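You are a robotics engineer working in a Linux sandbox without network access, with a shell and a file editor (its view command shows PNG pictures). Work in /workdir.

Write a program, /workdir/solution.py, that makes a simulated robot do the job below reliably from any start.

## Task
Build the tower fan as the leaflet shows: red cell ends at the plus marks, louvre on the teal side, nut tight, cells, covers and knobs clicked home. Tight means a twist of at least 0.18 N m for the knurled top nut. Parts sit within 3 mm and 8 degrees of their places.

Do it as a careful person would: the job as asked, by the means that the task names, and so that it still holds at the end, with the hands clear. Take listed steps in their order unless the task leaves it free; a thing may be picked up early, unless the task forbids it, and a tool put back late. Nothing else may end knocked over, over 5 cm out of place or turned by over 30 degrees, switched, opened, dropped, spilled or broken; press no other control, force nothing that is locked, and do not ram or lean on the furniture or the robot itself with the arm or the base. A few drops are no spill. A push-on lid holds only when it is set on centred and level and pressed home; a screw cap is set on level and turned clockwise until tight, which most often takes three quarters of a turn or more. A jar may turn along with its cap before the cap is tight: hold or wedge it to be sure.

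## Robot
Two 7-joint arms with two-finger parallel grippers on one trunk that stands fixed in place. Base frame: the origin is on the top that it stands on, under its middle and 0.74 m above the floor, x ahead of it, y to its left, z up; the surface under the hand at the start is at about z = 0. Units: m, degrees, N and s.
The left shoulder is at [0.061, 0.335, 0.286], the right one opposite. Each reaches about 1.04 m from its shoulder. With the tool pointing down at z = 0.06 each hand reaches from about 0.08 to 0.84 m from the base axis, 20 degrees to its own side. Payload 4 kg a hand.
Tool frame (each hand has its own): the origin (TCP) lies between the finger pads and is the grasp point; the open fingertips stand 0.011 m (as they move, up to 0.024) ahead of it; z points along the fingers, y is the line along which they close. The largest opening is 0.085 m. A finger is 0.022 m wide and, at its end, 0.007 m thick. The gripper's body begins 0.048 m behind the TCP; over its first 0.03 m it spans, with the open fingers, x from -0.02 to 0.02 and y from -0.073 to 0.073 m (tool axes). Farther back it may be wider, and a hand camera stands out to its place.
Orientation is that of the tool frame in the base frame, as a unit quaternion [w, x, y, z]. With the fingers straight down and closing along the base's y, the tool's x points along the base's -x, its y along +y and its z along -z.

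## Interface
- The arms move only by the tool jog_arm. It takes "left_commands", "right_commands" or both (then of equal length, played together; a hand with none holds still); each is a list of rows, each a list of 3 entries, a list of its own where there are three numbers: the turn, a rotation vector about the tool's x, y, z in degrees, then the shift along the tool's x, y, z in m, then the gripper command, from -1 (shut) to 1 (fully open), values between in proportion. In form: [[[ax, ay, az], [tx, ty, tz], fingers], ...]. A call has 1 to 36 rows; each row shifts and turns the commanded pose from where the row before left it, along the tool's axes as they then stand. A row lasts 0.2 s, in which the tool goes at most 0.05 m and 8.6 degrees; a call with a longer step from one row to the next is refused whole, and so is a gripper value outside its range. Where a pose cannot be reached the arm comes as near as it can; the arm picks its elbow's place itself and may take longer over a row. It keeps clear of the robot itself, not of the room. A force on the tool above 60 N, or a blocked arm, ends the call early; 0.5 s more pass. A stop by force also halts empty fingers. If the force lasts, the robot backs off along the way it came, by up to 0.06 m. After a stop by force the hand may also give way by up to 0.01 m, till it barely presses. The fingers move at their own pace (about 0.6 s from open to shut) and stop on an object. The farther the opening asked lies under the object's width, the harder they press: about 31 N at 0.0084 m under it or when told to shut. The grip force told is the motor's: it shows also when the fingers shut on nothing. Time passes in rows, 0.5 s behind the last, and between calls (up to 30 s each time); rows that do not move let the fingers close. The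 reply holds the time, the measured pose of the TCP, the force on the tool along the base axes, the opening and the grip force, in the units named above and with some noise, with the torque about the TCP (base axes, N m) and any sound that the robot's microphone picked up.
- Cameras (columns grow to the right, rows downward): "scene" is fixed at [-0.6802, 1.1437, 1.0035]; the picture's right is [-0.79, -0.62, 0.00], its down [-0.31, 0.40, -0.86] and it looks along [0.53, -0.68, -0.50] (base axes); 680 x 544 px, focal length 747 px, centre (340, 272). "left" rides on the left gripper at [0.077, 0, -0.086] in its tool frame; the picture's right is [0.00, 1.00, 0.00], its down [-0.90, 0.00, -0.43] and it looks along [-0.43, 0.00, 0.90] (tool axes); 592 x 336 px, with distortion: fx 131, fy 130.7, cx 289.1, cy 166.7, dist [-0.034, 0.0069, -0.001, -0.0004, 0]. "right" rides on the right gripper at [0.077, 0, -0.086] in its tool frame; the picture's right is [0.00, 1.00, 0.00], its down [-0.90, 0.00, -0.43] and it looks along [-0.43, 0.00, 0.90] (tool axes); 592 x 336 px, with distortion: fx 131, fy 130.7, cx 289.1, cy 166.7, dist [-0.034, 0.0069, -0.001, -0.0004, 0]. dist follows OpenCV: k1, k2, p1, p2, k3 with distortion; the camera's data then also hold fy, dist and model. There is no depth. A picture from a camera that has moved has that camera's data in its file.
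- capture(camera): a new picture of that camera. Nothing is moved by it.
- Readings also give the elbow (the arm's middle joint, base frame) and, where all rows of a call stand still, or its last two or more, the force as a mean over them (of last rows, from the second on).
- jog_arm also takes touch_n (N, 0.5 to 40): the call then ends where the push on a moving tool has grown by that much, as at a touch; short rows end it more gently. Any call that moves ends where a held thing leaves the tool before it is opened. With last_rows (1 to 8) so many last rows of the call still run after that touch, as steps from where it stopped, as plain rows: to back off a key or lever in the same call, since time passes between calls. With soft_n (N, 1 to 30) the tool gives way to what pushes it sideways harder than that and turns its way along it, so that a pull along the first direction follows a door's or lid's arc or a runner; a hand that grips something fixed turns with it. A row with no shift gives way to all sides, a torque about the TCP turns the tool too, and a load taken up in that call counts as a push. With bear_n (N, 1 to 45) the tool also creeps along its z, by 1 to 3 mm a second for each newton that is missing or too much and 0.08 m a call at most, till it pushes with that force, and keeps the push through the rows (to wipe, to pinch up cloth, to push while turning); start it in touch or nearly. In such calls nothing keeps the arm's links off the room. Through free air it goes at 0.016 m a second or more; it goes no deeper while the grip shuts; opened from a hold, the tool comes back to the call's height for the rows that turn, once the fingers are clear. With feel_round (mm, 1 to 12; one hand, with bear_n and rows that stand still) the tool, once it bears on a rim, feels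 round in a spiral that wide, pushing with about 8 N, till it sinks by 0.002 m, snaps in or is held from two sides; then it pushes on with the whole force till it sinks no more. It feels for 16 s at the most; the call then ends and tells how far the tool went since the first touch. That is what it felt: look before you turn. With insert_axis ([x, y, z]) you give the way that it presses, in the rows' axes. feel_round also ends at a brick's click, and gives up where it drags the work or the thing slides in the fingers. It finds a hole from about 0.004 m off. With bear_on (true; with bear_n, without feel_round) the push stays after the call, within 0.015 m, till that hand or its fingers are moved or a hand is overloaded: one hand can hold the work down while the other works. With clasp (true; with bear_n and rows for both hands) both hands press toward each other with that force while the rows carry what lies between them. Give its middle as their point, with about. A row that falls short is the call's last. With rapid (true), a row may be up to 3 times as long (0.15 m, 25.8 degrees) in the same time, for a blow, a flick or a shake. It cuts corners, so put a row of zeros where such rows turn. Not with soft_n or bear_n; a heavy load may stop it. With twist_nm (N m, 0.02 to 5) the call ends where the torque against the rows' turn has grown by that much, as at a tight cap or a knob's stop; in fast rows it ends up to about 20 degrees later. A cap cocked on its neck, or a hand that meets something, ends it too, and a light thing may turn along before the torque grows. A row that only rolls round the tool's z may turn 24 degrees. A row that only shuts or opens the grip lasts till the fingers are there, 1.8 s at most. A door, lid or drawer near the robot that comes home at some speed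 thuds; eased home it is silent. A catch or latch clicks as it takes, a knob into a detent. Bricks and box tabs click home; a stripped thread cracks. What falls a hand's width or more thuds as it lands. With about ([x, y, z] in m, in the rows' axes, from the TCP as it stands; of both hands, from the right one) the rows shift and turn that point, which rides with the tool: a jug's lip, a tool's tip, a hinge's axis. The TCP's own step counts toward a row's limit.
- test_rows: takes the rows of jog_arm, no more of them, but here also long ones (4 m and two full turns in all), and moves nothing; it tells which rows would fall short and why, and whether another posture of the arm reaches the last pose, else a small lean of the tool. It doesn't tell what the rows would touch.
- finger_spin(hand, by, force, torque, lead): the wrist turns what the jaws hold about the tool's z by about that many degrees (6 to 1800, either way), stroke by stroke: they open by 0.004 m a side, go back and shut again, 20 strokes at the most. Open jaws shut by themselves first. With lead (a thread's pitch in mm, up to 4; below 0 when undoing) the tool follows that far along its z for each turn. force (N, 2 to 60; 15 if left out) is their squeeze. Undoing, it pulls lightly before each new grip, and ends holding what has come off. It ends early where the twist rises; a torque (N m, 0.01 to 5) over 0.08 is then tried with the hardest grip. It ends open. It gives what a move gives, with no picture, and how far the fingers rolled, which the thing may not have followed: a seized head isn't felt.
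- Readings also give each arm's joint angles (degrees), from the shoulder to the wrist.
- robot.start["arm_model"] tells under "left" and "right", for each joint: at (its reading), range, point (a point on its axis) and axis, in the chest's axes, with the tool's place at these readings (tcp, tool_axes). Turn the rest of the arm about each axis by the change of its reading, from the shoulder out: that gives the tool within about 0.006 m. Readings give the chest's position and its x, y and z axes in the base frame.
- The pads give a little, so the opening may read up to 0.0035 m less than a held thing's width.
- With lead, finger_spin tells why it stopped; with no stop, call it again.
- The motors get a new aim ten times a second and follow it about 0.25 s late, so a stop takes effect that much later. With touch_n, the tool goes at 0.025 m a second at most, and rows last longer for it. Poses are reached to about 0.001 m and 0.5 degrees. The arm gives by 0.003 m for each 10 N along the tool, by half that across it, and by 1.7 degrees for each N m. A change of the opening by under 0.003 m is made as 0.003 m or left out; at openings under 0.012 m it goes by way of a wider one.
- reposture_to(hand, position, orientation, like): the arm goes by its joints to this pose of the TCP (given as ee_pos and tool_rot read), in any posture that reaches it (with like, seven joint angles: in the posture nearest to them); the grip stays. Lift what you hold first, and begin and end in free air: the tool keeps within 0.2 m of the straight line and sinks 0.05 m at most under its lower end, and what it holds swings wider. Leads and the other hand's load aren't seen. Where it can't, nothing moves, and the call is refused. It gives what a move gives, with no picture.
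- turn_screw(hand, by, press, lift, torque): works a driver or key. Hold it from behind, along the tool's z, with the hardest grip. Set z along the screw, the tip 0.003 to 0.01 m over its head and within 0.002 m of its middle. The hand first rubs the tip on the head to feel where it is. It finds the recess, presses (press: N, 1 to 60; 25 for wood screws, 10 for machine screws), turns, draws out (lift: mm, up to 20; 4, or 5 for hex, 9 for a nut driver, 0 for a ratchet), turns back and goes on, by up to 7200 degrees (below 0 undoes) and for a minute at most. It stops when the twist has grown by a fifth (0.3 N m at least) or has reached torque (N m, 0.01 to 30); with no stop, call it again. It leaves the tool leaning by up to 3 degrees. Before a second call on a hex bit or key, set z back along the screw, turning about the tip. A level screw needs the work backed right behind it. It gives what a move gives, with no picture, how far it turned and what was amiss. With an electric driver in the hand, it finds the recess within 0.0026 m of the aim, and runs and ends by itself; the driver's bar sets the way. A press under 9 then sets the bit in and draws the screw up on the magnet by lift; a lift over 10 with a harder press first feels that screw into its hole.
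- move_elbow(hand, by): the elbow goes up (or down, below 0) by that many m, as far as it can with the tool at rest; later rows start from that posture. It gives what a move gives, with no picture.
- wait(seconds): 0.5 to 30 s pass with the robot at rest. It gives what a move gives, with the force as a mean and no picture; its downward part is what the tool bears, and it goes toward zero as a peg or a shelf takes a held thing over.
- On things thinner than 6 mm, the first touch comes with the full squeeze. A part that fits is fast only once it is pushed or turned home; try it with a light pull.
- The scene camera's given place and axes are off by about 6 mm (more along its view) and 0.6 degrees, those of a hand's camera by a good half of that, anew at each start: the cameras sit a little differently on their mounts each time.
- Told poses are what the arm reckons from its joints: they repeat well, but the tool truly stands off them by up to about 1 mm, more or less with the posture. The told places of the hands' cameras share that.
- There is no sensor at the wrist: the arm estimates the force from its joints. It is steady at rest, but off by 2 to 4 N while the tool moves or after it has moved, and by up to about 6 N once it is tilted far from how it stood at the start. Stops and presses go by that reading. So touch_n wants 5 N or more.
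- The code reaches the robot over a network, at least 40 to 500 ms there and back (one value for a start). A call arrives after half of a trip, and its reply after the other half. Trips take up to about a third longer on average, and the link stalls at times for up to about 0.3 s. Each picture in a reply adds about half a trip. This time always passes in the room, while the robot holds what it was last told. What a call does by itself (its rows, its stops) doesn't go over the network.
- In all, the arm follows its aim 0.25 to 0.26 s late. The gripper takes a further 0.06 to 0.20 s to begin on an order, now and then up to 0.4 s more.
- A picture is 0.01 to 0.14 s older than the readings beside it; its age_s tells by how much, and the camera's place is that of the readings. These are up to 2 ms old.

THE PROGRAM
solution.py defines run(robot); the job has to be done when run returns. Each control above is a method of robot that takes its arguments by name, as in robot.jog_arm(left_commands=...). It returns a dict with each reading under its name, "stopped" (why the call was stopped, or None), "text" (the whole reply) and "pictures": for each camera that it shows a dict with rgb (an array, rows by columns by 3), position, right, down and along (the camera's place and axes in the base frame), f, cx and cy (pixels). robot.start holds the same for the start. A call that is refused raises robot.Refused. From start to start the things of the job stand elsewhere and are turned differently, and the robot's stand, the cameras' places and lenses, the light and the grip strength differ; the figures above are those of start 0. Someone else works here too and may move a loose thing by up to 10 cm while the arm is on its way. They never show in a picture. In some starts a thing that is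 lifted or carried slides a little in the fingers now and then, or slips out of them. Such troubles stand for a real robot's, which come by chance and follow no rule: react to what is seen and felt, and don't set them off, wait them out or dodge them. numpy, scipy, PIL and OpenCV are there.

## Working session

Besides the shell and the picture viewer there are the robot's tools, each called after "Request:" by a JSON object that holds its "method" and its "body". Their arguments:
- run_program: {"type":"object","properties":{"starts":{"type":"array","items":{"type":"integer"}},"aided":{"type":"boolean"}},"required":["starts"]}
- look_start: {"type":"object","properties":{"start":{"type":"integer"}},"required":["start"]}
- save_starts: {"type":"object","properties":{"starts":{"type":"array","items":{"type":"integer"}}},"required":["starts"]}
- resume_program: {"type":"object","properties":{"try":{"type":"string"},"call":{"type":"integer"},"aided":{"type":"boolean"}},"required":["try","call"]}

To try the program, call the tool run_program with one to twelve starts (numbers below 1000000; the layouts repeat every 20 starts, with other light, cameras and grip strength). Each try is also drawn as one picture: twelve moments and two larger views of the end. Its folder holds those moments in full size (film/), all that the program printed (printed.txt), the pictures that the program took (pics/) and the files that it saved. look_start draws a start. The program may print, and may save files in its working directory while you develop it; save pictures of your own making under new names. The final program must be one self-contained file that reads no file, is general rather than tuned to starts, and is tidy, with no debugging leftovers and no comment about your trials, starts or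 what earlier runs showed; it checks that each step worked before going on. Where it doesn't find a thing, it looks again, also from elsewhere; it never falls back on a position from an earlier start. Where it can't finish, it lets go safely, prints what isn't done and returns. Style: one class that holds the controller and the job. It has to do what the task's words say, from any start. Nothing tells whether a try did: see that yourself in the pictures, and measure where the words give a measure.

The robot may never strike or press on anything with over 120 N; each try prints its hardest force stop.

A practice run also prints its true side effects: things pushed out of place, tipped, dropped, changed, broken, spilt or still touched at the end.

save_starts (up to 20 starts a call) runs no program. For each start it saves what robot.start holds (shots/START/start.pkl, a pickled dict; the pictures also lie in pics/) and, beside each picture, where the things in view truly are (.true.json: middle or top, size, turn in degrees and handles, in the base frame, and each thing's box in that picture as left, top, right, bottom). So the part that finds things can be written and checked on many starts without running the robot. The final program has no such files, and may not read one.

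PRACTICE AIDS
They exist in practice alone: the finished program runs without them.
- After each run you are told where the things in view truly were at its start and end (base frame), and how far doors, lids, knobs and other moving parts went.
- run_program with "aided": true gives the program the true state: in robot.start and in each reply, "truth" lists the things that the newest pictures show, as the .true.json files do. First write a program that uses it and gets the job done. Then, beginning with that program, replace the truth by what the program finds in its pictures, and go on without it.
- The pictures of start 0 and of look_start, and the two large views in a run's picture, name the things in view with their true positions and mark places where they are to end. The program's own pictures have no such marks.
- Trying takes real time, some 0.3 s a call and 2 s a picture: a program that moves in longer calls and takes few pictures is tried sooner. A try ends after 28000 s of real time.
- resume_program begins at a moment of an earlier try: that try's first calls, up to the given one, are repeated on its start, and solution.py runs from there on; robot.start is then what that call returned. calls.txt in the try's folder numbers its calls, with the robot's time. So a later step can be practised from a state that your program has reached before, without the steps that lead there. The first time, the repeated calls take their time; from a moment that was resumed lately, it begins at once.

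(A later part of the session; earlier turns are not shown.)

```bash
cd /workdir && cat src/c_parts.py src/d_planning.py
```

```text
# ---------------------------------------------------------------- the fan's parts
# The base's frame has its origin on the table, x toward the plus marks and the teal strip toward -y.
# Any other part's frame has its origin in the part's middle and z up as the part is built in.
# A kind has its shape (solids), the turns that leave it the same, the grips that build it in, the ways it can
# lie (rests), more that it takes up (extras), and coloured spots to know it by.

Grip = namedtuple("Grip", "pose width cost")
Kind = namedtuple("Kind", "colour solids turns grips rests extras spots", defaults=[[], []])
Step = namedtuple("Step", "name kind seat entry slack release push spot")


def grips(width, low, yaws, pitches, cost=0.0, ahead=0):
    """Grips across `width` whose pads reach down to `low`, `ahead` of the part's middle (mm)."""
    result = []
    for yaw, pitch in itertools.product(yaws, pitches):
        rotation, lean = pointing_down(yaw, pitch), np.sin(np.radians(pitch))
        tip = spin(EZ, yaw) @ np.array([10 * lean + ahead, 0, low + 11 * abs(lean)]) * MM
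        pose = frame(tip - rotation[:, 2] * fingertip(width * MM), rotation)
        result.append(Grip(pose, width * MM, cost + (pitch / 60) ** 2))
    return result


def upright_turns(count):
    return [standing(0, 0, 0, yaw) for yaw in np.arange(count) * 360 / count]


def either_way_up(poses, axis):
    return poses + [pose @ frame(rotation=spin(axis, 180)) for pose in poses]


ROUND, TWOFOLD, KEYED = upright_turns(24), upright_turns(2), upright_turns(1)
LENGTHWISE, CROSSWISE = (0, 180), (90, 270)
LEANS = (0, 12, -12, 24, -24, 36, -36, 48, -48, 60)
ROD_LEANS = (0, -35, -42, 55, 62)
SPARE_LEANS = (0, 24, -24, -30, 36, -36, -42, 48, 54, 60, 66)
UP, OVER, ON_SIDE, ON_END = np.eye(3), spin(EX, 180), spin(EX, 90), spin(EY, 90)
PANEL = slab(55, 3, (-58.5, 58.5))
GROOVES = [slab(0.2, 4.2, (-59, 59), 0, -5, y) for y in (-22.3, 22.3)]
RACKED = [("side", standing(-75 * MM, 0, 65 * MM, 180)), ("side", standing(-25 * MM, 0, 65 * MM))] + [
    (kind, frame((56 * MM, y * MM, 64.5 * MM), spin(EX, -3))) for kind, y in (("louvre", -21), ("mesh", 27))]
KINDS = {
    "base": Kind("white", [slab(108, 132, (2, 13.7), 12), peg(5.9, (13.7, 151.4))], ROUND,
                 grips(6, 122, (0,), (0, -45, 45)) + grips(6, 135, (0,), (0, -45, 45), 0.5), [UP],
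                 [block((21.3 * s, 36.5 * s), (-30.3, 30.3), (13, 27)) for s in (-1, 1)]
                 + [block((-38, 38), (-68, -60), (0, 15))],
                 [("teal", slab(70, 5, (12, 14), y=-65))] + [("red", peg(8, (13, 14), 46, y)) for y in (-46, 46)]),
    "rack": Kind("dark", [slab(189, 75, (0, 6))], KEYED, [], [UP],
                 [slab(24, 44, (6, 24), x=x) for x in (-75, -25)] + [slab(44, 16, (6, 24), 0, 56, y) for y in (-24, 24)]),
    "cell": Kind("green", [tube((-0.0325, 0, 0), (0.0325, 0, 0), 0.0088)], KEYED,
                 grips(18, -7, LENGTHWISE, LEANS + (30, -30)), [UP], spots=[("red", slab(10, 16, (0, 6), x=27))]),
    "cover": Kind("cream", [slab(75, 29, (-11, 11))], TWOFOLD,
                  grips(29, -6, LENGTHWISE, LEANS + (30, -30)), [UP, ON_SIDE, ON_END, OVER]),
    "motor": Kind("dark", [peg(40, (-9, 9))], either_way_up(ROUND, EX),
                  grips(40, -4, (0,), ROD_LEANS), [UP, ON_END], spots=[("black", peg(7, (8, 9)))]),
    "drum": Kind("blue", [peg(39, (-16, 16))], either_way_up(ROUND, EX), grips(39, -10, (0,), ROD_LEANS), [UP, ON_END]),
    "side": Kind("white", [slab(10, 54, (-59, 59))] + GROOVES, either_way_up(KEYED, EX),
                 grips(54, 30, (0,), LEANS) + grips(54, 30, (180,), LEANS, 0.3), [UP, ON_END, ON_END.T, ON_SIDE]),
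    "louvre": Kind("teal", [PANEL], either_way_up(TWOFOLD, EX), grips(55, 38, CROSSWISE, LEANS), [ON_SIDE]),
    "mesh": Kind("pale", [PANEL], either_way_up(TWOFOLD, EX), grips(55, 38, CROSSWISE, LEANS), [ON_SIDE]),
    "plate": Kind("white", [slab(75, 58, (-8.5, 2.2))], TWOFOLD, grips(58, -8, LENGTHWISE, LEANS), [UP, ON_END, OVER],
                  [peg(4, (2.2, 11), x) for x in (-26, 26)] + [slab(60, 44, (-11, -8.5))]),
    "nut": Kind("pale", [peg(24.2, (-1.5, 10)), peg(15, (-10, -1.5))], ROUND, grips(25, 0, (0,), (0,)), [UP, ON_END, OVER]),
    "knob": Kind("teal", [peg(15.3, (-7, 7))], ROUND, grips(16, -4, (0,), LEANS), [UP, ON_END, OVER]),
}


def bulk(thing):
    """All that a thing takes up where it is."""
    return posed(thing.pose, KINDS[thing.kind].solids + KINDS[thing.kind].extras)


def carrying(name, riders):
    """The base or the rack as one shape with the parts (kind and seat) that it carries."""
    kind = KINDS[name]
    shapes = [(KINDS[rider].colour, posed(seat, KINDS[rider].solids)) for rider, seat in riders]
    return kind._replace(solids=kind.solids + [solid for _, solids in shapes for solid in solids],
                         spots=kind.spots or [(colour, solids[0]) for colour, solids in shapes])


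def limits_of(solids):
    """The lowest and the highest corner of the box round some solids."""
    reach = np.array([np.abs(solid.pose[:3, :3]) @ solid.half for solid in solids])
    middles = np.array([solid.pose[:3, 3] for solid in solids])
    return (middles - reach).min(0), (middles + reach).max(0)


def resting(kind, rotation):
    """The pose of a thing that rests on the table at the origin."""
    pose = frame(rotation=rotation)
    return raised(pose, -limits_of(posed(pose, kind.solids + kind.extras))[0][2])


def righted(kind, pose):
    """The pose the right way up, if the thing is the same either way up."""
    return max((pose @ turn for turn in kind.turns), key=lambda turned: turned[2, 2].round(1))


def spare_grips(part):
    """Grips of all sorts on a part as it lies."""
    kind = KINDS[part.kind]
    rest = frame(rotation=max(kind.rests, key=lambda r: max(r[2] @ (part.pose @ turn)[2, :3] for turn in kind.turns)))
    low, high = np.divide(limits_of(posed(rest, kind.solids[:1])), MM)
    floor = limits_of(posed(rest, kind.solids + kind.extras))[0][2] / MM
    depth = max(floor + min(2, (high[2] - floor) / 2 - 2.5), high[2] - 20)
    result = []
    for across, yaws in ((1, LENGTHWISE), (0, CROSSWISE)):
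        width, end = high[across] - low[across], high[1 - across] - 14
        if width < WIDEST / MM - 6:
            for ahead in (0, 5, -5) if end < 12 else (0, end, -end):
                result += grips(width, depth, yaws, SPARE_LEANS, 0.3 * bool(ahead) + width / 150, ahead)
    return [grip._replace(pose=inverse(rest) @ grip.pose) for grip in result]


def step(name, kind, place, entry, slack, yaw=0, release=0, push=0, spot=0):
    """Lengths in mm. A part meets the tower `entry` over its place, and is inside its guides at `slack` over it.

    It is let go `release` over its place, then pressed with `push` N on its top, `spot` along y from its middle.
    """
    return Step(name, kind, standing(*np.multiply(place, MM), yaw), entry * MM, slack * MM, release * MM, push, spot * MM)


CLICK, FIRM = 30, 14
STEPS = [
    step("first cell", "cell", (0, -46.1, 23), 14, 7.5, push=CLICK),
    step("second cell", "cell", (0, 46.1, 23), 14, 7.5, push=CLICK),
    step("first cover", "cover", (0, -46.1, 25), 19, 6, push=CLICK),
    step("second cover", "cover", (0, 46.1, 25), 19, 6, push=CLICK),
    step("ring motor", "motor", (0, 0, 23), 138, 18, release=10),
    step("first drum", "drum", (0, 0, 48), 120, 8),
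    step("second drum", "drum", (0, 0, 80), 88, 8),
    step("third drum", "drum", (0, 0, 112), 56, 8),
    step("first side", "side", (29, 0, 73), 13, 5, push=FIRM),
    step("second side", "side", (-29, 0, 73), 13, 5, yaw=180, push=FIRM),
    step("louvre", "louvre", (0, -22.4, 72.5), 118, 40, release=24, push=FIRM, spot=-4.5),
    step("mesh", "mesh", (0, 22.4, 72.5), 118, 40, release=24, push=FIRM, spot=4.5),
    step("top plate", "plate", (0, 0, 137), 24, 3.5, push=FIRM, spot=21),
    step("nut", "nut", (0, 0, 149.5), 13, 9.5, release=5),
    step("first knob", "knob", (26.1, 0, 146.5), 9, 4.5, push=CLICK),
    step("second knob", "knob", (-26.1, 0, 146.5), 9, 4.5, push=CLICK),
]


def presses(step):
    """Poses of the shut fingers, in the base's frame, that rest on a part in its seat, and what each costs."""
    kind = KINDS[step.kind]
    spot = step.seat[:3, 3] + (0, step.spot, limits_of(kind.solids)[1][2])
    poses, costs = [], []
    for yaw, pitch in itertools.product(range(0, 360, 30 if kind.turns is ROUND else 180), LEANS):
        rotation = pointing_down(yaw, pitch)
        poses.append(frame(spot + rotation @ (np.sign(pitch) * 10.5 * MM, 0, -fingertip(0)), rotation))
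        costs.append((pitch / 45) ** 2)
    return np.array(poses), np.array(costs)


# ---------------------------------------------------------------- planning

Way = namedtuple("Way", "poses joints cost")
Plan = namedtuple("Plan", "hand part grip opening way cost")
JOINT_WEIGHTS = np.array([1.0, 1.0, 0.8, 0.8, 0.5, 0.5, 0.25])
SWIVELS = (0, -25, 25, -55, 55)
TIGHTEST = 1.0 * MM
HOVER = 0.045
CARRY_HEIGHT = 0.185
LEEWAY = 4 * MM  # over the table, from where a part is lowered by feel


def loosened(width):
    """The opening that lets go of a part."""
    return max(width + 6 * MM, 13 * MM)


def crowding(room):
    return 2 * (1 - room / 0.012).clip(0) ** 2


def best_way(arm, paths, beads, solids, near, bias=0.0):
    """The cheapest of some paths of tool poses (paths x poses x 4 x 4) with the posture at its start, or None."""
    if not len(paths):
        return None
    paths = np.array(paths)
    count, length = paths.shape[:2]
    room = clearance(solids, placed_beads(paths.reshape(-1, 4, 4), beads), beads[:, 3]).reshape(count, length).min(1)
    open_paths = np.flatnonzero(room > TIGHTEST)
    if not len(open_paths):
        return None
    index, joints = postures(arm, paths[open_paths, -1], SWIVELS)
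    index = open_paths[index]
    cost = (crowding(room) + bias)[index]
    margin, wrist = np.full(len(index), np.inf), np.full(len(index), np.inf)
    for k in reversed(range(length)):
        if not len(index):
            return None
        joints, reached = follow(arm, joints, paths[index, k], 3)
        margin = np.minimum(margin, limit_margin(arm, joints))
        wrist = np.minimum(wrist, np.minimum(np.abs(joints[:, 5]), joints[:, 3] - 0.2))
        keep = reached & (margin > np.radians(2)) & (wrist > np.radians(6))
        if k in (0, length - 1):
            free = arm_clearance(arm, joints[keep], solids, beads[-1:])
            cost[keep] += np.where(free > 4 * MM, 0.5 * crowding(free / 2.5), np.inf)
            keep &= np.isfinite(cost)
        index, joints, cost, margin, wrist = (a[keep] for a in (index, joints, cost, margin, wrist))
    if not len(index):
        return None
    cost += (1 - margin / np.radians(15)).clip(0) ** 2 + (1 - wrist / np.radians(25)).clip(0) ** 2
    cost += 0.12 * np.linalg.norm((joints - near) * JOINT_WEIGHTS, axis=1) + 0.3 * np.abs(joints[:, 2])
    best = np.argmin(cost)
    return Way(paths[index[best]], joints[best], float(cost[best]))


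def line(a, b, count):
    """Poses along a straight line, with both ends."""
    return np.array([blend(a, b, share) for share in np.linspace(0, 1, count)])


def way_down(at):
    """Poses that lead from afar to the hovering place over a tool pose, and from there straight down."""
    hover = raised(at, HOVER)
    return [shifted(hover, 0.04 * EZ - 0.03 * at[:3, 2]), hover, raised(at, HOVER / 2), at]


def sweep_is_free(arm, a, b, solids, beads, needed):
    """Whether the arm can swing straight from one posture to another."""
    joints = np.linspace(a, b, int(np.linalg.norm((b - a) * JOINT_WEIGHTS) / 0.03) + 3)
    tool = forward(arm, joints)[0][:, 7]
    along = unit(tool[-1] - tool[0])
    share = ((tool - tool[0]) @ along).clip(0, np.linalg.norm(tool[-1] - tool[0]))
    if np.linalg.norm(tool - tool[0] - np.outer(share, along), axis=1).max() > 0.15:
        return False
    if tool[:, 2].min() < min(tool[0, 2], tool[-1, 2]) - 0.035:
        return False
    return all(arm_clearance(arm, part, solids, beads).min() > needed for part in (joints[1::4], joints[1:-1]))


def tool_track(arm, a, b):
    """The tool's poses, a row apart, in a straight swing from one posture to another."""
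    fine = tool_poses(*forward(arm, np.linspace(a, b, 200))[::2])
    shift = np.linalg.norm(np.diff(fine[:, :3, 3], axis=0), axis=1)
    turn = np.linalg.norm(rotation_vector(fine[:-1, :3, :3].transpose(0, 2, 1) @ fine[1:, :3, :3]), axis=1)
    rows = np.r_[0, np.cumsum(np.maximum(shift / 0.04, np.degrees(turn) / 7))]
    return fine[np.searchsorted(rows, np.linspace(0, rows[-1], int(rows[-1]) + 2)[1:]).clip(0, 199)]


def can_trace(arm, joints, track, end, solids):
    """Whether the arm, moving its joints as little as it can, follows a track freely and ends near `end`."""
    trace = [joints]
    for pose in track:
        posture, reached = follow(arm, trace[-1][None], pose[None], 3)
        if not reached[0] or np.abs(posture[0] - trace[-1]).max() > 0.3:
            return False
        trace.append(posture[0])
    trace = np.array(trace)
    return (np.abs(trace[-1] - end).max() < np.radians(35) and limit_margin(arm, trace).min() > np.radians(4)
            and arm_clearance(arm, trace, solids, hand_beads(0)[-1:]).min() > 0.01)


def find_route(arm, start, goal, solids, beads, rng, direct):
    """Postures that lead from `start` to `goal` in free straight swings (in one only if `direct`), or None."""
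    ends = np.array([start, goal])
    room = np.minimum(arm_clearance(arm, ends, solids, beads), 0.022) - 2 * MM
    if direct and sweep_is_free(arm, start, goal, solids, beads, room.min()):
        return [goal]
    for spread in (0.06, 0.12, 0.2):
        seeds = start + rng.uniform(-0.15, 1.15, (120, 1)).clip(0, 1) * (goal - start)
        seeds += rng.normal(0, 2 * spread, seeds.shape)
        points, _, rotation = forward(arm, seeds)
        poses = tool_poses(points, rotation)
        poses[:, :2, 3] = (poses[:, :2, 3] + rng.normal(0, spread / 2, (120, 2))).clip((-0.2, -0.7), (0.45, 0.7))
        poses[:, 2, 3] = rng.uniform(0.16, 0.26 + spread, 120)
        nodes = follow(arm, seeds, poses, 4)[0]
        nodes = nodes[limit_margin(arm, nodes) > np.radians(5)]
        nodes = np.vstack([ends, nodes[arm_clearance(arm, nodes, solids, beads) > 0.025]])
        needed = np.r_[room, np.full(len(nodes) - 2, 0.02)]
        length = np.linalg.norm((nodes[:, None] - nodes) * JOINT_WEIGHTS, axis=2) + 0.5
        length[0, 1] = length[1, 0] = np.inf
        checked = set()
        for _ in range(150):
            before = dijkstra(length, indices=1, return_predecessors=True)[1]
            if before[0] < 0:
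                break
            path = [0]
            while path[-1] != 1:
                path.append(before[path[-1]])
            for i, j in zip(path, path[1:]):
                if (i, j) not in checked and not sweep_is_free(
                        arm, nodes[i], nodes[j], solids, beads, min(needed[i], needed[j])):
                    length[i, j] = length[j, i] = np.inf
                    break
                checked.add((i, j))
            else:
                return list(nodes[path[1:]])
    return None
```

```bash
cd /workdir && cat src/e_edges.py src/f_finding.py
```

```text
# ---------------------------------------------------------------- fitting shapes to pictures

View = namedtuple("View", "hand image told pose lens solids beads clear tint")
Edges = namedtuple("Edges", "points pull rim offsets strength peaks")
Fit = namedtuple("Fit", "pose support count")
CAMERA = frame((0.077, 0, -0.086), spin(EY, -25.48) @ spin(EZ, 90))
DRAWS = np.random.default_rng(1).normal(size=(1500, 6)).clip(-2.2, 2.2) * np.linspace(0, 1, 1500)[:, None] ** 0.2


def project(view, points):
    """Where points show in a picture; those behind the camera land outside it."""
    local = (points - view.pose[:3, 3]) @ view.pose[:3, :3]
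    x, y = ((local[..., k] / local[..., 2].clip(1e-3)).clip(-3, 3) for k in (0, 1))
    fx, fy, cx, cy, k1, k2, p1, p2, k3 = view.lens
    r = x * x + y * y
    scale = 1 + r * (k1 + r * (k2 + r * k3))
    pixels = np.stack([fx * (x * scale + 2 * p1 * x * y + p2 * (r + 2 * x * x)) + cx,
                       fy * (y * scale + p1 * (r + 2 * y * y) + 2 * p2 * x * y) + cy], -1)
    return np.where(local[..., 2:] > 0.01, pixels, -99.0)


def back_project(view, pixels, height=0.0):
    """The points at a height that pixels show; far away for those that look upward."""
    fx, fy, cx, cy, *distortion = view.lens
    flat = cv2.undistortPoints(pixels.reshape(-1, 1, 2).astype(float),
                               np.array([[fx, 0, cx], [0, fy, cy], [0, 0, 1]]), np.array(distortion))[:, 0]
    rays = np.column_stack([flat, np.ones(len(flat))]) @ view.pose[:3, :3].T
    return view.pose[:3, 3] + rays * (height - view.pose[2, 3]) / rays[:, 2:].clip(None, -1e-3)


def in_picture(view, pixels, border=3):
    return ((pixels > border) & (pixels < np.array(view.image.shape[1::-1]) - 1 - border)).all(-1)


def sample(image, pixels):
    flat = pixels.reshape(-1, 2).astype(np.float32)
    grid = np.resize(flat, (len(flat) // 1000 + 1, 1000, 2))
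    values = cv2.remap(image, grid, None, cv2.INTER_LINEAR, borderMode=cv2.BORDER_REPLICATE)
    return values.reshape(-1, *image.shape[2:])[:len(flat)].reshape(pixels.shape[:-1] + image.shape[2:])


def hidden(points, eye, solids, beads=None):
    """Which points the solids and spheres hide from an eye."""
    result = np.zeros(len(points), bool)
    if not len(points):
        return result
    rays = eye - points
    middle = points.mean(0)
    spread, sight = np.linalg.norm(points - middle, axis=1).max(), eye - middle
    for solid in solids:
        offset = solid.pose[:3, 3] - middle
        beside = offset - sight * np.clip(offset @ sight / (sight @ sight), 0, 1)
        if np.linalg.norm(beside) > spread + np.linalg.norm(solid.half):
            continue
        start, way = (points - solid.pose[:3, 3]) @ solid.pose[:3, :3], rays @ solid.pose[:3, :3] + 1e-12
        half = solid.half - 0.4 * MM
        if solid.radius < solid.half[0] - 1e-9:
            half = half - np.array([0.3, 0.3, 0]) * solid.radius
        ends = np.sort([(-half - start) / way, (half - start) / way], axis=0)
        enter, leave = ends[0].max(1).clip(0), ends[1].min(1).clip(None, 1)
        crossed = enter < leave
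        if solid.radius >= solid.half[0] - 1e-9:
            nearest = (-(start * way)[:, :2].sum(1) / (way * way)[:, :2].sum(1)).clip(enter, leave)
            crossed &= np.linalg.norm((start + nearest[:, None] * way)[:, :2], axis=1) < half[0]
        result |= crossed
    if beads is not None:
        toward = unit(-rays)
        along = (toward @ (beads[:, :3] - eye).T).clip(0, np.linalg.norm(rays, axis=1)[:, None])
        squared = ((beads[:, :3] - eye) ** 2).sum(1) - 2 * along * (toward @ (beads[:, :3] - eye).T) + along ** 2
        result |= (squared < beads[:, 3] ** 2).any(1)
    return result


def perimeter(solid, spacing):
    """Points round a solid's cross-section, and their outward normals."""
    corners = (solid.half[:2] - solid.radius) * np.array([[1, 1], [-1, 1], [-1, -1], [1, -1]])
    points, normals = [], []
    for k, corner in enumerate(corners):
        count = max(3, int(np.ceil(1.57 * solid.radius / spacing))) if solid.radius else 0
        angles = (k + (np.arange(count) + 0.5) / max(count, 1)) * np.pi / 2
        arc = np.column_stack([np.cos(angles), np.sin(angles)])
        side = corners[(k + 1) % 4] - corner
        count = int(np.ceil(np.linalg.norm(side) / spacing - 1e-6))
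        normal = np.array([-np.sin(k * np.pi / 2), np.cos(k * np.pi / 2)])
        points += [corner + solid.radius * arc,
                   corner + solid.radius * normal + np.outer((np.arange(count) + 0.5) / max(count, 1), side)]
        normals += [arc, np.tile(normal, (count, 1))]
    return np.vstack(points), np.vstack(normals)


def outline(solid, eye, spacing):
    """Points on the edges of a solid that face an eye, their tangents, and which of them are on its silhouette."""
    eye = apply(inverse(solid.pose), eye)
    ring, normals = perimeter(solid, spacing)
    facing = ((eye[:2] - ring) * normals).sum(1) > 0
    rows = []
    for sign in (1, -1):
        lid = sign * eye[2] > solid.half[2]
        height = np.full(len(ring), sign * solid.half[2])
        rows.append(np.column_stack([ring, height, -normals[:, 1], normals[:, 0], 0 * height, facing != lid])
                    [facing | lid])
    count = int(np.ceil(2 * solid.half[2] / spacing))
    heights = ((np.arange(count) + 0.5) / count * 2 - 1) * solid.half[2]
    turning = facing != np.roll(facing, -1)
    sharp = facing & ((normals * np.roll(normals, -1, 0)).sum(1) < 0.5)
    for k in np.flatnonzero(turning | sharp):
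        between = normals[k] + normals[(k + 1) % len(ring)]
        centre = np.sign(between) * (solid.half[:2] - solid.radius)
        away = eye[:2] - centre
        share = min(solid.radius / np.linalg.norm(away), 1)
        across = np.array([-away[1], away[0]]) * np.sqrt(1 - share ** 2)
        x, y = centre + solid.radius * unit(share * away + across * np.sign(across @ between))
        rows.append(np.array([(x, y, z, 0, 0, 1, turning[k]) for z in heights]))
    rows = np.vstack(rows)
    return apply(solid.pose, rows[:, :3]), rows[:, 3:6] @ solid.pose[:3, :3].T, rows[:, 6] > 0


def visible_outline(view, solids, others, spacing=2.0):
    """The edge points of solids that a view can show, about `spacing` pixels apart."""
    eye = view.pose[:3, 3]
    spacing *= np.linalg.norm(solids[0].pose[:3, 3] - eye) / view.lens[0]
    points, tangents, rim = map(np.concatenate, zip(*(outline(solid, eye, spacing) for solid in solids)))
    keep = in_picture(view, project(view, points))
    keep[keep] = ~hidden(points[keep], eye, solids + others + view.solids, view.beads)
    return points[keep], tangents[keep], rim[keep]


def measure(view, solids, others, reach):
    """The picture's contrast across each visible edge point of the solids, up to `reach` pixels from it."""
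    points, tangents, rim = visible_outline(view, solids, others)
    pixels = project(view, points)
    slopes = np.stack([project(view, points + 1e-4 * axis) - pixels for axis in np.eye(3)], -1) / 1e-4
    along = unit((slopes @ tangents[..., None])[..., 0])
    across = along[:, ::-1] * (1, -1)
    offsets = np.arange(-np.ceil(reach) - 1, np.ceil(reach) + 1.1, 0.5)
    lines = pixels[:, None] + offsets[:, None] * across[:, None]
    profile = sum(sample(view.image, lines + shift * along[:, None]) for shift in (-0.8, 0, 0.8)) / 3
    slope = gaussian_filter1d(profile, 1.0, axis=1, order=1, mode="nearest") * 2
    grey = slope.mean(2, keepdims=True)
    slope = np.sqrt(grey[..., 0] ** 2 + 2 * ((slope - grey) ** 2).mean(2))
    before, after = np.roll(slope, 1, 1), np.roll(slope, -1, 1)
    is_peak = (slope > before) & (slope >= after) & (np.abs(offsets) < offsets[-1] - 0.7)
    peaks = np.where(is_peak, offsets + 0.25 * (after - before) / (2 * slope - before - after + 1e-6), 99.0)
    return Edges(points, (across[:, None] @ slopes)[:, 0], rim, offsets, slope ** 2 / (slope ** 2 + 7.0 ** 2), peaks)


def leverage(edges, pivot):
    """By how many pixels each edge point moves across its edge for a twist in the pivot's axes."""
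    turn = np.cross(edges.points - pivot[:3, 3], edges.pull)
    return np.hstack([edges.pull @ pivot[:3, :3], turn @ pivot[:3, :3]])


def nearest_peaks(edges, expected, window):
    """For each edge point the likeliest contrast peak near its expected offset, and how much that counts."""
    weights = edges.strength * np.exp(-0.5 * ((edges.peaks - expected[:, None]) / window) ** 2)
    best = (np.arange(len(weights)), weights.argmax(1))
    return edges.peaks[best], weights[best] * np.where(edges.rim, 1.0, 0.5)


def merits(edges, offsets):
    """How well each set of offsets (sets x points) lies on contrast peaks."""
    closeness = np.exp(-0.5 * ((edges.peaks[:, None] - edges.offsets[:, None]) / 0.8) ** 2)
    table = (edges.strength[:, None] * closeness).max(2) * np.where(edges.rim, 1.0, 0.5)[:, None]
    index = np.rint(2 * (offsets - edges.offsets[0])).astype(int).clip(0, len(edges.offsets) - 1)
    return table[np.arange(len(table)), index].sum(1)


def settle(edge_sets, levers, start, sigma, prior):
    """The parameters, from `start` on, that bring the edge points onto peaks; `prior` and `sigma` hold them."""
    values = start
    for window in (1.3, 1.0, 0.7, 0.6):
        normal, right = np.eye(len(sigma)), prior / sigma
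        for edges, lever in zip(edge_sets, levers):
            peaks, weights = nearest_peaks(edges, lever @ values, window)
            weighted = (lever * sigma).T * weights / 0.6 ** 2
            normal, right = normal + weighted @ (lever * sigma), right + weighted @ peaks
        values = np.linalg.solve(normal, right) * sigma
    return values


def fit_shape(views, solids, pose, spread, others=(), pivot=None, rounds=2):
    """Fits solids at about `pose` to the pictures' edges.

    `spread` is how far it may be off along and about the pivot's axes (mm and degrees).
    """
    sigma = np.r_[np.multiply(spread[:3], MM), np.radians(spread[3:])] + 1e-7
    pivot = frame(pose[:3, 3]) if pivot is None else pivot
    in_pivot, total = inverse(pivot) @ pose, np.zeros(6)
    size = max(np.linalg.norm(apply(in_pivot, s.pose[:3, 3])) + np.linalg.norm(s.half) for s in solids)
    slack = 2 * max(sigma[:3].max(), size * sigma[3:].max())
    for attempt in range(rounds):
        reaches = [2 if attempt else min(2 + slack * v.lens[0] / gap(v.pose, pose)[0], 14) for v in views]
        edge_sets = [measure(view, posed(pose, solids), list(others), reach) for view, reach in zip(views, reaches)]
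        levers = [leverage(edges, twisted(pivot, total)) for edges in edge_sets]
        twist = np.zeros(6)
        if not attempt:
            merit = sum(merits(edges, (DRAWS * sigma) @ lever.T) for edges, lever in zip(edge_sets, levers))
            twist = DRAWS[np.argmax(merit - 0.4 * ((DRAWS * (sigma > 1e-6)) ** 2).sum(1))] * sigma
        twist = settle(edge_sets, levers, twist, sigma, -total)
        total = total + twist
        pose = twisted(pivot, total) @ in_pivot
    found = np.concatenate([nearest_peaks(e, lever @ twist, 0.7)[1][e.rim] for e, lever in zip(edge_sets, levers)])
    return Fit(pose, float(found.sum() / (len(found) + 3)), len(found))


def fit_mount(views, solids, pose, others=()):
    """A hand camera's offset on its mount and the pose of an upright thing, from several views of that thing."""
    sigma = np.r_[3 * MM, 3 * MM, 6 * MM, np.radians([0.35] * 3), np.full(2, 10 * MM), np.radians(3)]
    total = np.zeros(9)
    for attempt in range(5):
        views = [view._replace(pose=twisted(view.told, total[:6])) for view in views]
        edge_sets = [measure(view, posed(pose, solids), list(others), 2 if attempt else 9) for view in views]
        levers = [np.hstack([-leverage(edges, view.pose), leverage(edges, frame(pose[:3, 3]))[:, [0, 1, 5]]])
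                  for edges, view in zip(edge_sets, views)]
        change = np.zeros(9)
        if not attempt:
            draws = np.random.default_rng(2).normal(size=(6000, 9)) * sigma * np.r_[[0.7] * 6, [0.3] * 3]
            change = draws[np.argmax(sum(merits(e, draws @ lever.T) for e, lever in zip(edge_sets, levers)))]
        change = settle(edge_sets, levers, change, sigma, -total)
        total += change
        pose = shifted(frame(pose[:3, 3], spin(EZ, np.degrees(change[8])) @ pose[:3, :3]), np.r_[change[6:8], 0])
    support = [nearest_peaks(e, lever @ change, 0.7)[1][e.rim].sum() / (e.rim.sum() + 1)
               for e, lever in zip(edge_sets, levers)]
    return total[:6], pose, sorted(support)[1]


# ---------------------------------------------------------------- finding things by their colours

# Limits of log red/green, log blue/green and log brightness, each against the table beside the spot,
# and how softly they end.
ANY = (-9, 9)
COLOURS = {
    "table": ((-0.03, 0.03), (-0.03, 0.03), (-0.3, 0.12), (0.04, 0.04, 0.2)),
    "white": ((0.0, 0.13), (-0.19, -0.08), (0.1, 9), (0.08, 0.05, 0.4)),
    "cream": ((0.08, 0.25), (-0.36, -0.21), (0.2, 9), (0.08, 0.05, 0.4)),
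    "pale": ((-0.04, 0.12), (-0.12, 0.04), (0.28, 9), (0.08, 0.06, 0.26)),
    "dark": ((-0.05, 0.6), (-0.6, 0.05), (-9, -0.3), (0.08, 0.08, 0.27)),
    "black": ((-0.2, 0.3), (-0.3, 0.2), (-9, -1.0), (0.2, 0.2, 0.6)),
    "green": ((-9, -0.4), (-9, -0.35), ANY, (0.25, 0.17, 1)),
    "red": ((0.45, 9), (-0.35, 0.15), ANY, (0.28, 0.15, 1)),
    "teal": ((-9, -0.35), (-0.17, 0.05), ANY, (0.25, 0.1, 1)),
    "blue": ((-9, -0.15), (0.18, 9), ANY, (0.12, 0.1, 1)),
}
Sighting = namedtuple("Sighting", "pose score")
CELL = 3 * MM
WORKTOP = ((-0.18, 0.6), (-0.84, 0.66))


def make_view(hand, picture, mount, opening, solids):
    """A hand camera's picture, with what the robot leaves clear in it and its tints against the table."""
    axes = np.column_stack([picture[name] for name in ("right", "down", "along")])
    told = frame(picture["position"], Rotation.from_matrix(axes).as_matrix())
    lens = (picture["f"], picture["fy"], picture["cx"], picture["cy"], *picture["dist"])
    beads = hand_beads(opening)
    beads = beads[beads[:, 0] < 0.03]
    beads = np.column_stack([apply(told @ inverse(CAMERA), beads[:, :3]), beads[:, 3] + 1.5 * MM])
    image = cv2.GaussianBlur(picture["rgb"].astype(np.float32), (0, 0), 0.5)
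    view = View(hand, image, told, twisted(told, mount), lens, solids, beads, None, None)

    size, logs = image.shape[1::-1], np.log(image + 3)
    tint = np.dstack([logs[..., 0] - logs[..., 1], logs[..., 2] - logs[..., 1], logs.mean(2)])
    coarse = cv2.resize(tint, None, fx=0.25, fy=0.25, interpolation=cv2.INTER_AREA)
    points = back_project(view, 4.0 * np.indices(coarse.shape[:2])[::-1].transpose(1, 2, 0) + 1.5)
    clear = ~hidden(points, view.pose[:3, 3], solids, beads).reshape(coarse.shape[:2])
    on_table = clear & (np.abs(points[:, :2] - (0.16, -0.07)) < (0.23, 0.46)).all(1).reshape(clear.shape)
    table = np.median(coarse[on_table if on_table.sum() > 50 else clear], axis=0)
    for _ in range(3):
        weight = (clear * np.exp(-0.5 * (((coarse - table) / (0.03, 0.03, 0.2)) ** 2).sum(2)))[..., None]
        spread = cv2.GaussianBlur(np.dstack([weight * (coarse - table), weight]), (0, 0), 4)
        table = table + spread[..., :3] / (spread[..., 3:] + 0.05)
    tint = (tint - cv2.resize(table, size)).astype(np.float32)
    return view._replace(clear=cv2.resize(clear.astype(np.float32), size), tint=tint)


def coloured(tints, colour):
    """How well tints match a colour, from 0 to 1."""
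    *limits, softness = COLOURS[colour]
    low, high = np.array(limits).T
    return (1 - np.maximum(low - tints, tints - high) / softness).clip(0, 1).prod(-1)


def colour_share(views, points, colour, others=()):
    """How much of a colour the views show at each point, and how well they see it."""
    total, seen = np.zeros(len(points)), np.zeros(len(points))
    for view in views:
        eye = view.pose[:3, 3]
        weight = (0.3 / np.linalg.norm(points - eye, axis=1).clip(0.2)) ** 3
        near = np.flatnonzero(weight > 0.1)
        pixels = project(view, points[near])
        weight = weight[near] * in_picture(view, pixels) * sample(view.clear, pixels) * ~hidden(points[near], eye, others)
        total[near] += weight * coloured(sample(view.tint, pixels), colour)
        seen[near] += weight
    return total / (seen + 0.03), seen


def lattice(area, height):
    """Points a CELL apart over an area (its x limits and its y limits), as x by y by 3."""
    x, y = (np.arange(low, high + CELL / 2, CELL) for low, high in area)
    return np.stack(np.broadcast_arrays(x[:, None], y, height), -1)


def stencils(kind, pose):
    """A level slice through each coloured piece of a thing, and the table round it, with a weight for each point."""
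    result = []
    for colour, solid in [(kind.colour, kind.solids[0])] + kind.spots:
        solid = posed(pose, [solid])[0]
        extent = np.abs(solid.pose[:3, :3]) @ solid.half
        reach = np.ceil((np.abs(solid.pose[:2, 3] - pose[:2, 3]) + extent[:2]) / CELL + 3) * CELL
        height = solid.pose[2, 3] + extent[2] * (0.95 if abs(solid.pose[2, 2]) > 0.9 or not solid.radius else 0.4)
        points = lattice(np.column_stack([pose[:2, 3] - reach, pose[:2, 3] + reach]), height)
        apart = distance(solid, points)
        inside, ring = apart < 0, (apart > CELL) & (apart < 3 * CELL)
        result.append((colour, points, inside / max(inside.sum(), 1) - ring / ring.sum()))
    reach = np.ceil(radius_of(kind) / CELL + 9) * CELL
    points = lattice(pose[:2, 3:] + (-reach, reach), 0)
    ring = np.abs(np.linalg.norm((points - pose[:3, 3])[..., :2], axis=2) - reach + 2 * CELL) < 2 * CELL
    return result + [("table", points, ring / ring.sum())]


def radius_of(kind):
    return np.linalg.norm(kind.solids[0].half[:2]) if kind.solids[0].radius < kind.solids[0].half[0] else kind.solids[0].half.max()


def overall(scores):
    """One score from those of a thing's stencils."""
    *pieces, table = np.clip(scores, 0, 1)
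    return (np.exp(np.log(np.add(pieces, 0.03)).mean(0)) - 0.03) * np.minimum(table / 0.6, 1)


def likeness(views, kind, pose, others=()):
    """How well the views show a thing's colours inside it and not round it, from 0 to 1."""
    scores = []
    for colour, points, weights in stencils(kind, pose):
        shares, seen = colour_share(views, points[weights != 0], colour, others)
        seen, inside = seen.clip(0, 0.3), weights[weights != 0] > 0
        scores.append(np.subtract(*(shares[k] @ seen[k] / (seen[k].sum() + 0.02 * k.sum() + 1e-9) for k in (inside, ~inside))))
    return float(max(overall(scores), 0))


def likely_poses(views, kind, rest, area, others, count):
    """The likeliest free places in an area for a thing that rests like `rest`, but for its place and its yaw."""
    first = posed(rest, kind.solids)[0]
    is_round = first.radius >= first.half[0] and abs(first.pose[2, 2]) > 0.9
    yaws = [0] if is_round else np.arange(0, 360 if kind.spots else 180, 5 if first.half.max() > 0.05 else 10)
    padded = np.array(area) + np.array([-1, 1]) * np.ceil(first.half.max() / CELL + 6) * CELL
    maps, scores = {}, []
    for yaw in yaws:
        pieces = []
        for colour, points, weights in stencils(kind, standing(0, 0, 0, yaw) @ rest):
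            layer = colour, round(points[0, 0, 2], 3)
            if layer not in maps:
                grid = lattice(padded, layer[1])
                maps[layer] = colour_share(views, grid.reshape(-1, 3), colour)[0].reshape(grid.shape[:2])
            pieces.append(cv2.filter2D(maps[layer], -1, weights))
        scores.append(overall(pieces))
    best, turn = np.max(scores, 0), np.argmax(scores, 0)
    within = ((grid[..., :2] >= np.array(area)[:, 0]) & (grid[..., :2] <= np.array(area)[:, 1])).all(-1)
    peaks = np.argwhere(within & (best == maximum_filter(best, 7)) & (best > 0.02))
    poses = [standing(*grid[i, j, :2], 0, yaws[turn[i, j]]) @ rest for i, j in peaks[np.argsort(-best[tuple(peaks.T)])]]
    return list(itertools.islice((pose for pose in poses if is_free(kind, pose, others)), count))


def is_free(kind, pose, others):
    """Whether a thing can be at `pose` without lying deep in other things."""
    beads = beads_in(posed(pose, kind.solids[:1]))
    return clearance(others, beads[None, :, :3], beads[:, 3])[0] > -5 * MM


def nearest_views(views, pose, count):
    """The views that see a place from nearest."""
    seen = [colour_share([view], pose[None, :3, 3], "table")[1][0] for view in views]
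    return [views[k] for k in np.argsort(seen)[::-1][:count] if seen[k] > 0]


def sighting(views, kind, pose, others):
    """A thing fitted near `pose` on the table, and how sure it is that it is there, from 0 to 1."""
    views = nearest_views(views, pose, 6)
    if not views:
        return Sighting(pose, 0.0)
    fit = fit_shape(views, kind.solids, pose, (3, 3, 0, 0, 0, 3), others + posed(pose, kind.extras))
    return Sighting(fit.pose, float(np.sqrt(fit.support * likeness(views, kind, fit.pose, others))))


def front_wall(views, others):
    """Solids for the cartons and the leaning leaflet that stand where the free table ends."""
    grid = lattice(((0.3, 0.62), WORKTOP[1]), 0)
    shares, seen = colour_share(views, grid.reshape(-1, 3), "table", others)
    evidence = gaussian_filter1d(((shares - 0.35) * seen.clip(0, 0.2)).reshape(grid.shape[:2]), 3, axis=1).cumsum(0)
    known = evidence.max(0) > 0.8
    y = grid[0, :, 1]
    front = np.interp(y, y[known], grid[evidence.argmax(0), 0, 0][known]) if known.any() else np.full(len(y), 0.38)
    solids = []
    for strip in np.array_split(np.arange(len(y)), 25):
        x, across = np.percentile(front[strip], 25) / MM, (y[strip[0]] / MM - 2, y[strip[-1]] / MM + 2)
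        solids += [block((x, 900), across, (0, 185)), block((x + 50, 900), across, (0, 290))]
    return solids
```

```bash
cd /workdir && cat src/k_motion.py src/l_sight.py
```

```text
# ---------------------------------------------------------------- the controller and the job

# Places for the left hand to look from (x, y, yaw, pitch); the right hand's are their mirror images.
LOOKOUTS = [(0.28, 0.10, 0, 10), (0.13, 0.12, 0, -15), (0.29, 0.42, 0, 10), (0.12, 0.57, 60, 0)]
MORE_LOOKOUTS = [(-0.05, 0.55, 130, 0), (-0.03, 0.18, 200, 0), (0.25, 0.25, 0, 0)]
SEARCH_ORDER = ("cover", "plate", "cell", "drum", "motor", "knob", "side", "louvre", "mesh", "nut")
SURE, DOUBTFUL = 0.45, 0.3
# How far a part may be off in the fingers (tool axes, mm and degrees): off the table, out of the rack, after slides.
SQUARE_HOLD, LEANING_HOLD = (0.8, 0.4, 0.7, 0.4, 0.4, 0.4), (0.8, 0.4, 0.7, 0.5, 1.5, 0.5)
SLID_HOLDS = (2.5, 0.5, 2.5, 0.5, 3, 0.5), (5, 0.5, 5, 0.5, 12, 0.5)
GIVE = 0.28 * MM  # of the arm, for each newton
NUT_TORQUE, NUT_TORQUE_NEEDED = 0.25, 0.18


class Setback(Exception):
    """A move or a step did not work out; it may be tried anew."""


class Refusal(Setback):
    """The robot would not make a move."""


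class Thing:
    """A thing in the room. One that sits in the rack or on the base has that as its host, and a seat there.

    A part that has been put in its place also has its step.
    """

    def __init__(self, kind, pose, host=None, seat=None):
        self.kind, self.pose, self.host, self.seat, self.step = kind, pose, host, seat, None


class FanBuilder:
    def __init__(self, robot):
        self.robot, self.state = robot, robot.start
        chest = np.array(robot.start["chest position"])
        self.arms = {hand: arm_from_model(robot.start["arm_model"][hand], chest) for hand in HANDS}
        self.bias = {hand: np.zeros(3) for hand in HANDS}
        self.aim = {hand: self.tool(hand) for hand in HANDS}
        self.jaws = {hand: WIDEST for hand in HANDS}
        self.mounts = {hand: np.zeros(6) for hand in HANDS}
        self.rng = np.random.default_rng(0)
        self.things, self.base, self.held = [], None, None
        self.clicked = False
        self.room, self.walls_seen = list(UNSEEN_ROOM), False
        self.rests = {hand: self.rest_posture(hand) for hand in HANDS}

    # ------------------------------------------------------------ readings and simple moves

    def order(self, control, **arguments):
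        try:
            self.state = getattr(self.robot, control)(**arguments)
        except self.robot.Refused as refusal:
            raise Refusal(f"{control} was refused: {refusal}")
        for sound in re.findall(r"\b(snap|click|pop)\b", self.state["text"]):
            self.clicked = sound != "pop"
        hold = self.held
        if hold and not self.jaws[hold.hand] and (
                "left the tool" in (self.state["stopped"] or "") or self.opening(hold.hand) < hold.width - 6 * MM):
            self.things.remove(hold.part)
            self.held, self.aim[hold.hand] = None, self.tool(hold.hand)
            raise Setback(f"the {hold.part.kind} has left the fingers")
        return self.state

    def joints(self, hand):
        return np.radians(self.state[hand + "_joint angles"])

    def told(self, hand):
        w, x, y, z = self.state[hand + "_tool_rot"]
        return frame(self.state[hand + "_ee_pos"], Rotation.from_quat([x, y, z, w]).as_matrix())

    def tool(self, hand):
        """The tool's pose as the hand's camera would have it."""
        return shifted(self.told(hand), self.bias[hand])

    def opening(self, hand):
        return self.state[hand + "_gripper_width"]

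    def force(self, hand):
        return np.array(self.state[hand + "_contact_force"])

    def jog(self, hand, *poses, pace=0.035, rest=0, **options):
        """Straight moves through the poses, `pace` m a row, then `rest` still rows. True unless it was stopped."""
        fingers = float(2 * self.jaws[hand] / WIDEST - 1)
        track = [self.aim[hand]]
        for pose in poses:
            start, (length, angle) = track[-1], gap(track[-1], pose)
            count = int(max(length / pace, angle / 8.4)) + 1
            track += [blend(start, pose, (k + 1) / count) for k in range(count)]
        track += track[-1:] * rest
        steps = [inverse(a) @ b for a, b in zip(track, track[1:])]
        rows = [[np.degrees(rotation_vector(s[:3, :3])).tolist(), s[:3, 3].tolist(), fingers] for s in steps]
        for first in range(0, len(rows), 36):
            if self.order("jog_arm", **{hand + "_commands": rows[first:first + 36]}, **options)["stopped"]:
                self.aim[hand] = self.tool(hand)
                return False
        self.aim[hand] = self.tool(hand) if "bear_n" in options or "soft_n" in options else track[-1]
        return True

    def move(self, hand, *poses, **options):
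        """A jog that has to arrive."""
        if not self.jog(hand, *poses, **options):
            raise Setback(f"the {hand} hand was stopped: {self.state['stopped']}")
        length, angle = gap(self.tool(hand), self.aim[hand])
        if length > 4 * MM or angle > 3:
            raise Setback(f"the {hand} hand fell short")

    def set_jaws(self, hand, opening):
        self.jaws[hand] = float(np.clip(opening, 0, WIDEST))
        self.jog(hand, rest=2)

    # ------------------------------------------------------------ travel

    def obstacles(self, hand, *ignored, resting=False):
        """What an arm must keep clear of, with the other arm where it is or at rest."""
        other = HANDS[1 - HANDS.index(hand)]
        solids = self.room + MAST + [column(self.arms[hand])]
        solids += arm_solids(self.arms[other], self.rests[other] if resting else self.joints(other))
        return solids + self.others(*ignored)

    def others(self, *ignored):
        """The solids of all things but those named and the one in hand."""
        ignored += (self.held.part, *self.riders(self.held.part)) if self.held else ()
        return [solid for thing in self.things if thing not in ignored for solid in bulk(thing)]

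    def beads(self, hand):
        beads = hand_beads(self.opening(hand))
        if self.held and self.held.hand == hand:
            beads = np.vstack([beads_in(posed(self.held.in_hand, self.shape_of(self.held.part).solids)), beads])
        return beads

    def travel(self, hand, joints):
        """Takes the arm to a posture through free air, by another route if the robot refuses one."""
        arm, solids, beads = self.arms[hand], self.obstacles(hand), self.beads(hand)
        for attempt in range(4):
            if self.stands_at(hand, joints):
                return
            route = find_route(arm, self.joints(hand), joints, solids, beads, self.rng, direct=not attempt)
            if route is None:
                break
            with suppress(Refusal):
                for posture, start in zip(route, [self.joints(hand)] + route):
                    track = tool_track(arm, start, posture)
                    if can_trace(arm, self.joints(hand), track, posture, solids):
                        self.jog(hand, *track, pace=0.049)
                    else:
                        self.swing(hand, start)
                    self.swing(hand, posture)
                return
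        raise Refusal(f"the {hand} arm finds no free way")

    def stands_at(self, hand, joints):
        both = np.array([joints, self.joints(hand)])
        points, _, rotation = forward(self.arms[hand], both)
        length, angle = gap(*tool_poses(points, rotation))
        return (length < 4 * MM and angle < 2 and np.linalg.norm(points[0, 3] - points[1, 3]) < 0.05
                and np.abs(both[0] - both[1]).max() < 0.6)

    def swing(self, hand, joints):
        """Goes by the joints to a posture."""
        if self.stands_at(hand, joints):
            return
        pose = tool_pose(self.arms[hand], joints)
        x, y, z, w = Rotation.from_matrix(pose[:3, :3]).as_quat()
        self.order("reposture_to", hand=hand, position=pose[:3, 3].tolist(), orientation=[w, x, y, z],
                   like=np.degrees(joints).tolist())
        self.aim[hand] = self.tool(hand)
        if self.state["stopped"]:
            raise Setback(f"the {hand} arm was stopped: {self.state['stopped']}")

    def rest_posture(self, hand):
        side = 1 if hand == "left" else -1
        pose = frame((0.33, 0.5 * side, 0.4), pointing_down(30 * side))
        joints = postures(self.arms[hand], pose[None], (0,))[1]
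        return joints[np.argmax(joints[:, 5])]

    def make_way_for(self, hand):
        other = HANDS[1 - HANDS.index(hand)]
        self.travel(other, self.rests[other])

    # ------------------------------------------------------------ looking

    def look(self, hand):
        """A picture from a hand's camera; its data also tell where the tool stands."""
        picture = self.robot.capture(camera=hand)["pictures"][hand]
        solids = MAST + [solid for side in HANDS
                         for solid in arm_solids(self.arms[side], self.joints(side))[:3 if side == hand else None]]
        if self.held:
            solids = posed(self.load_pose(), KINDS[self.held.part.kind].solids) + solids
        view = make_view(hand, picture, self.mounts[hand], self.opening(hand), solids)
        self.aim[hand] = view.told @ inverse(CAMERA)
        self.bias[hand] = self.aim[hand][:3, 3] - self.told(hand)[:3, 3]
        return view

    def survey(self, afresh=False):
        """Pictures of the whole table from the empty hands; `afresh`, from more and from other places."""
        views = []
        for hand, side in zip(HANDS, (1, -1)):
            if self.held and self.held.hand == hand:
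                continue
            self.make_way_for(hand)
            for x, y, yaw, pitch in LOOKOUTS + (MORE_LOOKOUTS if afresh else []):
                x, y, yaw = np.array([x, side * y, side * yaw]) + afresh * self.rng.normal(0, (0.025, 0.04, 15))
                paths = np.array([[frame((x, y, z), pointing_down(yaw, pitch))] for z in (0.28, 0.34)])
                way = best_way(self.arms[hand], paths, self.beads(hand), self.obstacles(hand), self.joints(hand), (0, 1))
                with suppress(Refusal):
                    if way:
                        self.travel(hand, way.joints)
                        self.jog(hand, rest=1)
                        views.append(self.look(hand))
        return views

    def riders(self, host):
        return [thing for thing in self.things if thing.host is host]

    def shape_of(self, thing):
        riders = self.riders(thing)
        return carrying(thing.kind, [(rider.kind, rider.seat) for rider in riders]) if riders else KINDS[thing.kind]

    def note(self, thing, pose):
        """Takes note of where a thing is, and with it what it carries."""
        thing.pose = pose
        for rider in self.riders(thing):
            rider.pose = pose @ rider.seat

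    def search(self, views, shape, rests, area, others):
        """The best sighting in an area of a shape that rests in one of the given ways."""
        fixed = MAST + [column(arm) for arm in self.arms.values()] + (self.room[1:] if self.walls_seen else [])
        found = [sighting(views, shape, pose, others)
                 for rest in rests for pose in likely_poses(views, shape, rest, area, others + fixed, 5)]
        return max(found, key=lambda seen: seen.score, default=Sighting(None, 0.0))

    def spot(self, thing, views, reach):
        """Looks for a thing where it was, then within `reach` of there. Whether it was found."""
        shape, others = self.shape_of(thing), self.others(thing, *self.riders(thing))
        seen = sighting(views, shape, thing.pose, others)
        if seen.score < SURE:
            rest = shifted(thing.pose, -thing.pose[:3, 3] * (1, 1, 0))
            rest = frame(rotation=spin(EZ, -yaw_of(rest))) @ rest
            area = np.clip(thing.pose[:2, 3:] + (-reach, reach), *np.array(WORKTOP).T[..., None])
            elsewhere = self.search(views, shape, [rest], area, others)
            seen = elsewhere if elsewhere.score > seen.score + 0.05 else seen
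        if seen.score > DOUBTFUL:
            self.note(thing, seen.pose)
        return seen.score > DOUBTFUL

    def find_fixtures(self, views):
        """Finds the base, the rack with its panels, and the cartons."""
        for kind, content in (("base", []), ("rack", RACKED)):
            host = next((thing for thing in self.things if thing.kind == kind), None)
            if host:
                self.spot(host, views, 1.5)
                continue
            seen = self.search(views, carrying(kind, content), [np.eye(4)], WORKTOP, self.others())
            if seen.score < DOUBTFUL:
                raise Setback(f"the {kind} is not to be seen")
            host = Thing(kind, seen.pose)
            self.things += [host] + [Thing(name, host.pose @ seat, host, seat) for name, seat in content]
            self.base = self.base or host
        if not self.walls_seen:
            self.room = [TABLE] + front_wall(views, self.others())

    def missing(self, kind):
        return sum(step.kind == kind for step in STEPS) - sum(thing.kind == kind for thing in self.things)

    def find_parts(self, views):
        """Checks on the loose parts and looks for those that are missing."""
        for thing in [thing for thing in self.things if thing.kind in SEARCH_ORDER and not thing.host]:
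            if not (self.held and thing is self.held.part or self.spot(thing, views, 0.02)):
                self.things.remove(thing)
        for needed in (SURE, DOUBTFUL):
            for kind in SEARCH_ORDER:
                while self.missing(kind):
                    seen = self.search(views, KINDS[kind], [resting(KINDS[kind], UP)], WORKTOP, self.others())
                    if seen.score < needed:
                        break
                    self.things.append(Thing(kind, seen.pose))
            if not self.walls_seen:
                self.room, self.walls_seen = [TABLE] + front_wall(views, self.others()), True

    def circle_base(self, hand):
        """Pictures of the base from four sides."""
        self.make_way_for(hand)
        offsets = [np.zeros(3)] + [spin(EZ, angle)[:, 0] * radius for radius in (0.04, 0.08) for angle in range(0, 360, 45)]
        paths = [[frame(self.base.pose[:3, 3] + offset + 0.195 * EZ, pointing_down(yaw + 40 * k)) for k in range(7)]
                 for offset in offsets for yaw in range(0, 360, 45)]
        way = best_way(self.arms[hand], np.array(paths), self.beads(hand), self.obstacles(hand), self.joints(hand),
                       np.repeat(20 * np.linalg.norm(offsets, axis=1), 8))
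        views = []
        if way:
            self.travel(hand, way.joints)
            for pose in way.poses[::2]:
                self.move(hand, pose, rest=2)
                views.append(self.look(hand))
        return views

    def get_bearings(self):
        """Finds out how the cameras sit on the hands, and where everything is."""
        views = self.survey()
        self.find_fixtures(views)
        for hand in reversed(HANDS):
            views += self.circle_base(hand)
            own = nearest_views([view for view in views if view.hand == hand], self.base.pose, 7)
            others = self.others(self.base) + posed(self.base.pose, KINDS["base"].extras)
            mount, pose, support = fit_mount(own, KINDS["base"].solids, self.base.pose, others)
            if support < 0.4:
                raise Setback("the base does not show alike in all pictures")
            self.mounts[hand] = mount
            self.note(self.base, pose)
        views = [view._replace(pose=twisted(view.told, self.mounts[view.hand])) for view in views]
        self.find_fixtures(views)
        self.find_parts(views)

    def check_hold(self, view):
        """Sees how the part sits in the fingers; it may have slid. Whether it is about where it was."""
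        hold, kind = self.held, KINDS[self.held.part.kind]
        tool, view = view.told @ inverse(CAMERA), view._replace(solids=view.solids[len(kind.solids):])
        before, others = hold.in_hand, self.others() + posed(tool @ hold.in_hand, kind.extras)
        best = fit_shape([view], kind.solids, tool @ hold.grasped, hold.spread, others, tool)
        for spread, good_enough in zip(SLID_HOLDS, (1, 0.42)):
            if best.support < good_enough:
                fit = fit_shape([view], kind.solids, tool @ hold.grasped, spread, others, tool, 3)
                if fit.support > best.support + 0.12:
                    best, hold.grasped = fit, inverse(tool) @ fit.pose
        if best.support < 0.3:
            raise Setback(f"the {hold.part.kind} does not sit right in the fingers")
        hold.in_hand = inverse(tool) @ best.pose
        return gap(before, hold.in_hand)[1] < 6

    def check_host(self, host, view):
        """Sees where the base or the rack stands. Whether that is about where it was."""
        before, others = host.pose, self.others(host, *self.riders(host))
        level = standing(*before[:2, 3], 0, yaw_of(before))
        fit = fit_shape([view], self.shape_of(host).solids, level, (2, 2, 0.6, 0, 0, 1.5),
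                        others + posed(level, KINDS[host.kind].extras))
        if fit.support > 0.4:
            self.note(host, fit.pose)
        elif not self.spot(host, [view], 0.13):
            raise Setback(f"the {host.kind} is not where it was")
        length, angle = gap(before, host.pose)
        return length < 8 * MM and angle < 8

    def aim_at(self, part, view):
        """Finds a part under the hand."""
        if part.host:
            self.check_host(part.host, view)
            if part.step:
                return
            spread = (2, 2, 2, 3, 3, 2) if part.host is self.base else (0.5, 0.5, 0.3, 0.3, 0.3, 0.5)
            fit = fit_shape([view], KINDS[part.kind].solids, part.pose, spread, self.others(part))
            if fit.support > 0.3:
                part.pose = fit.pose
                return
        elif self.spot(part, [view], 0.13):
            return
        raise Setback(f"the {part.kind} is not where it was")
```

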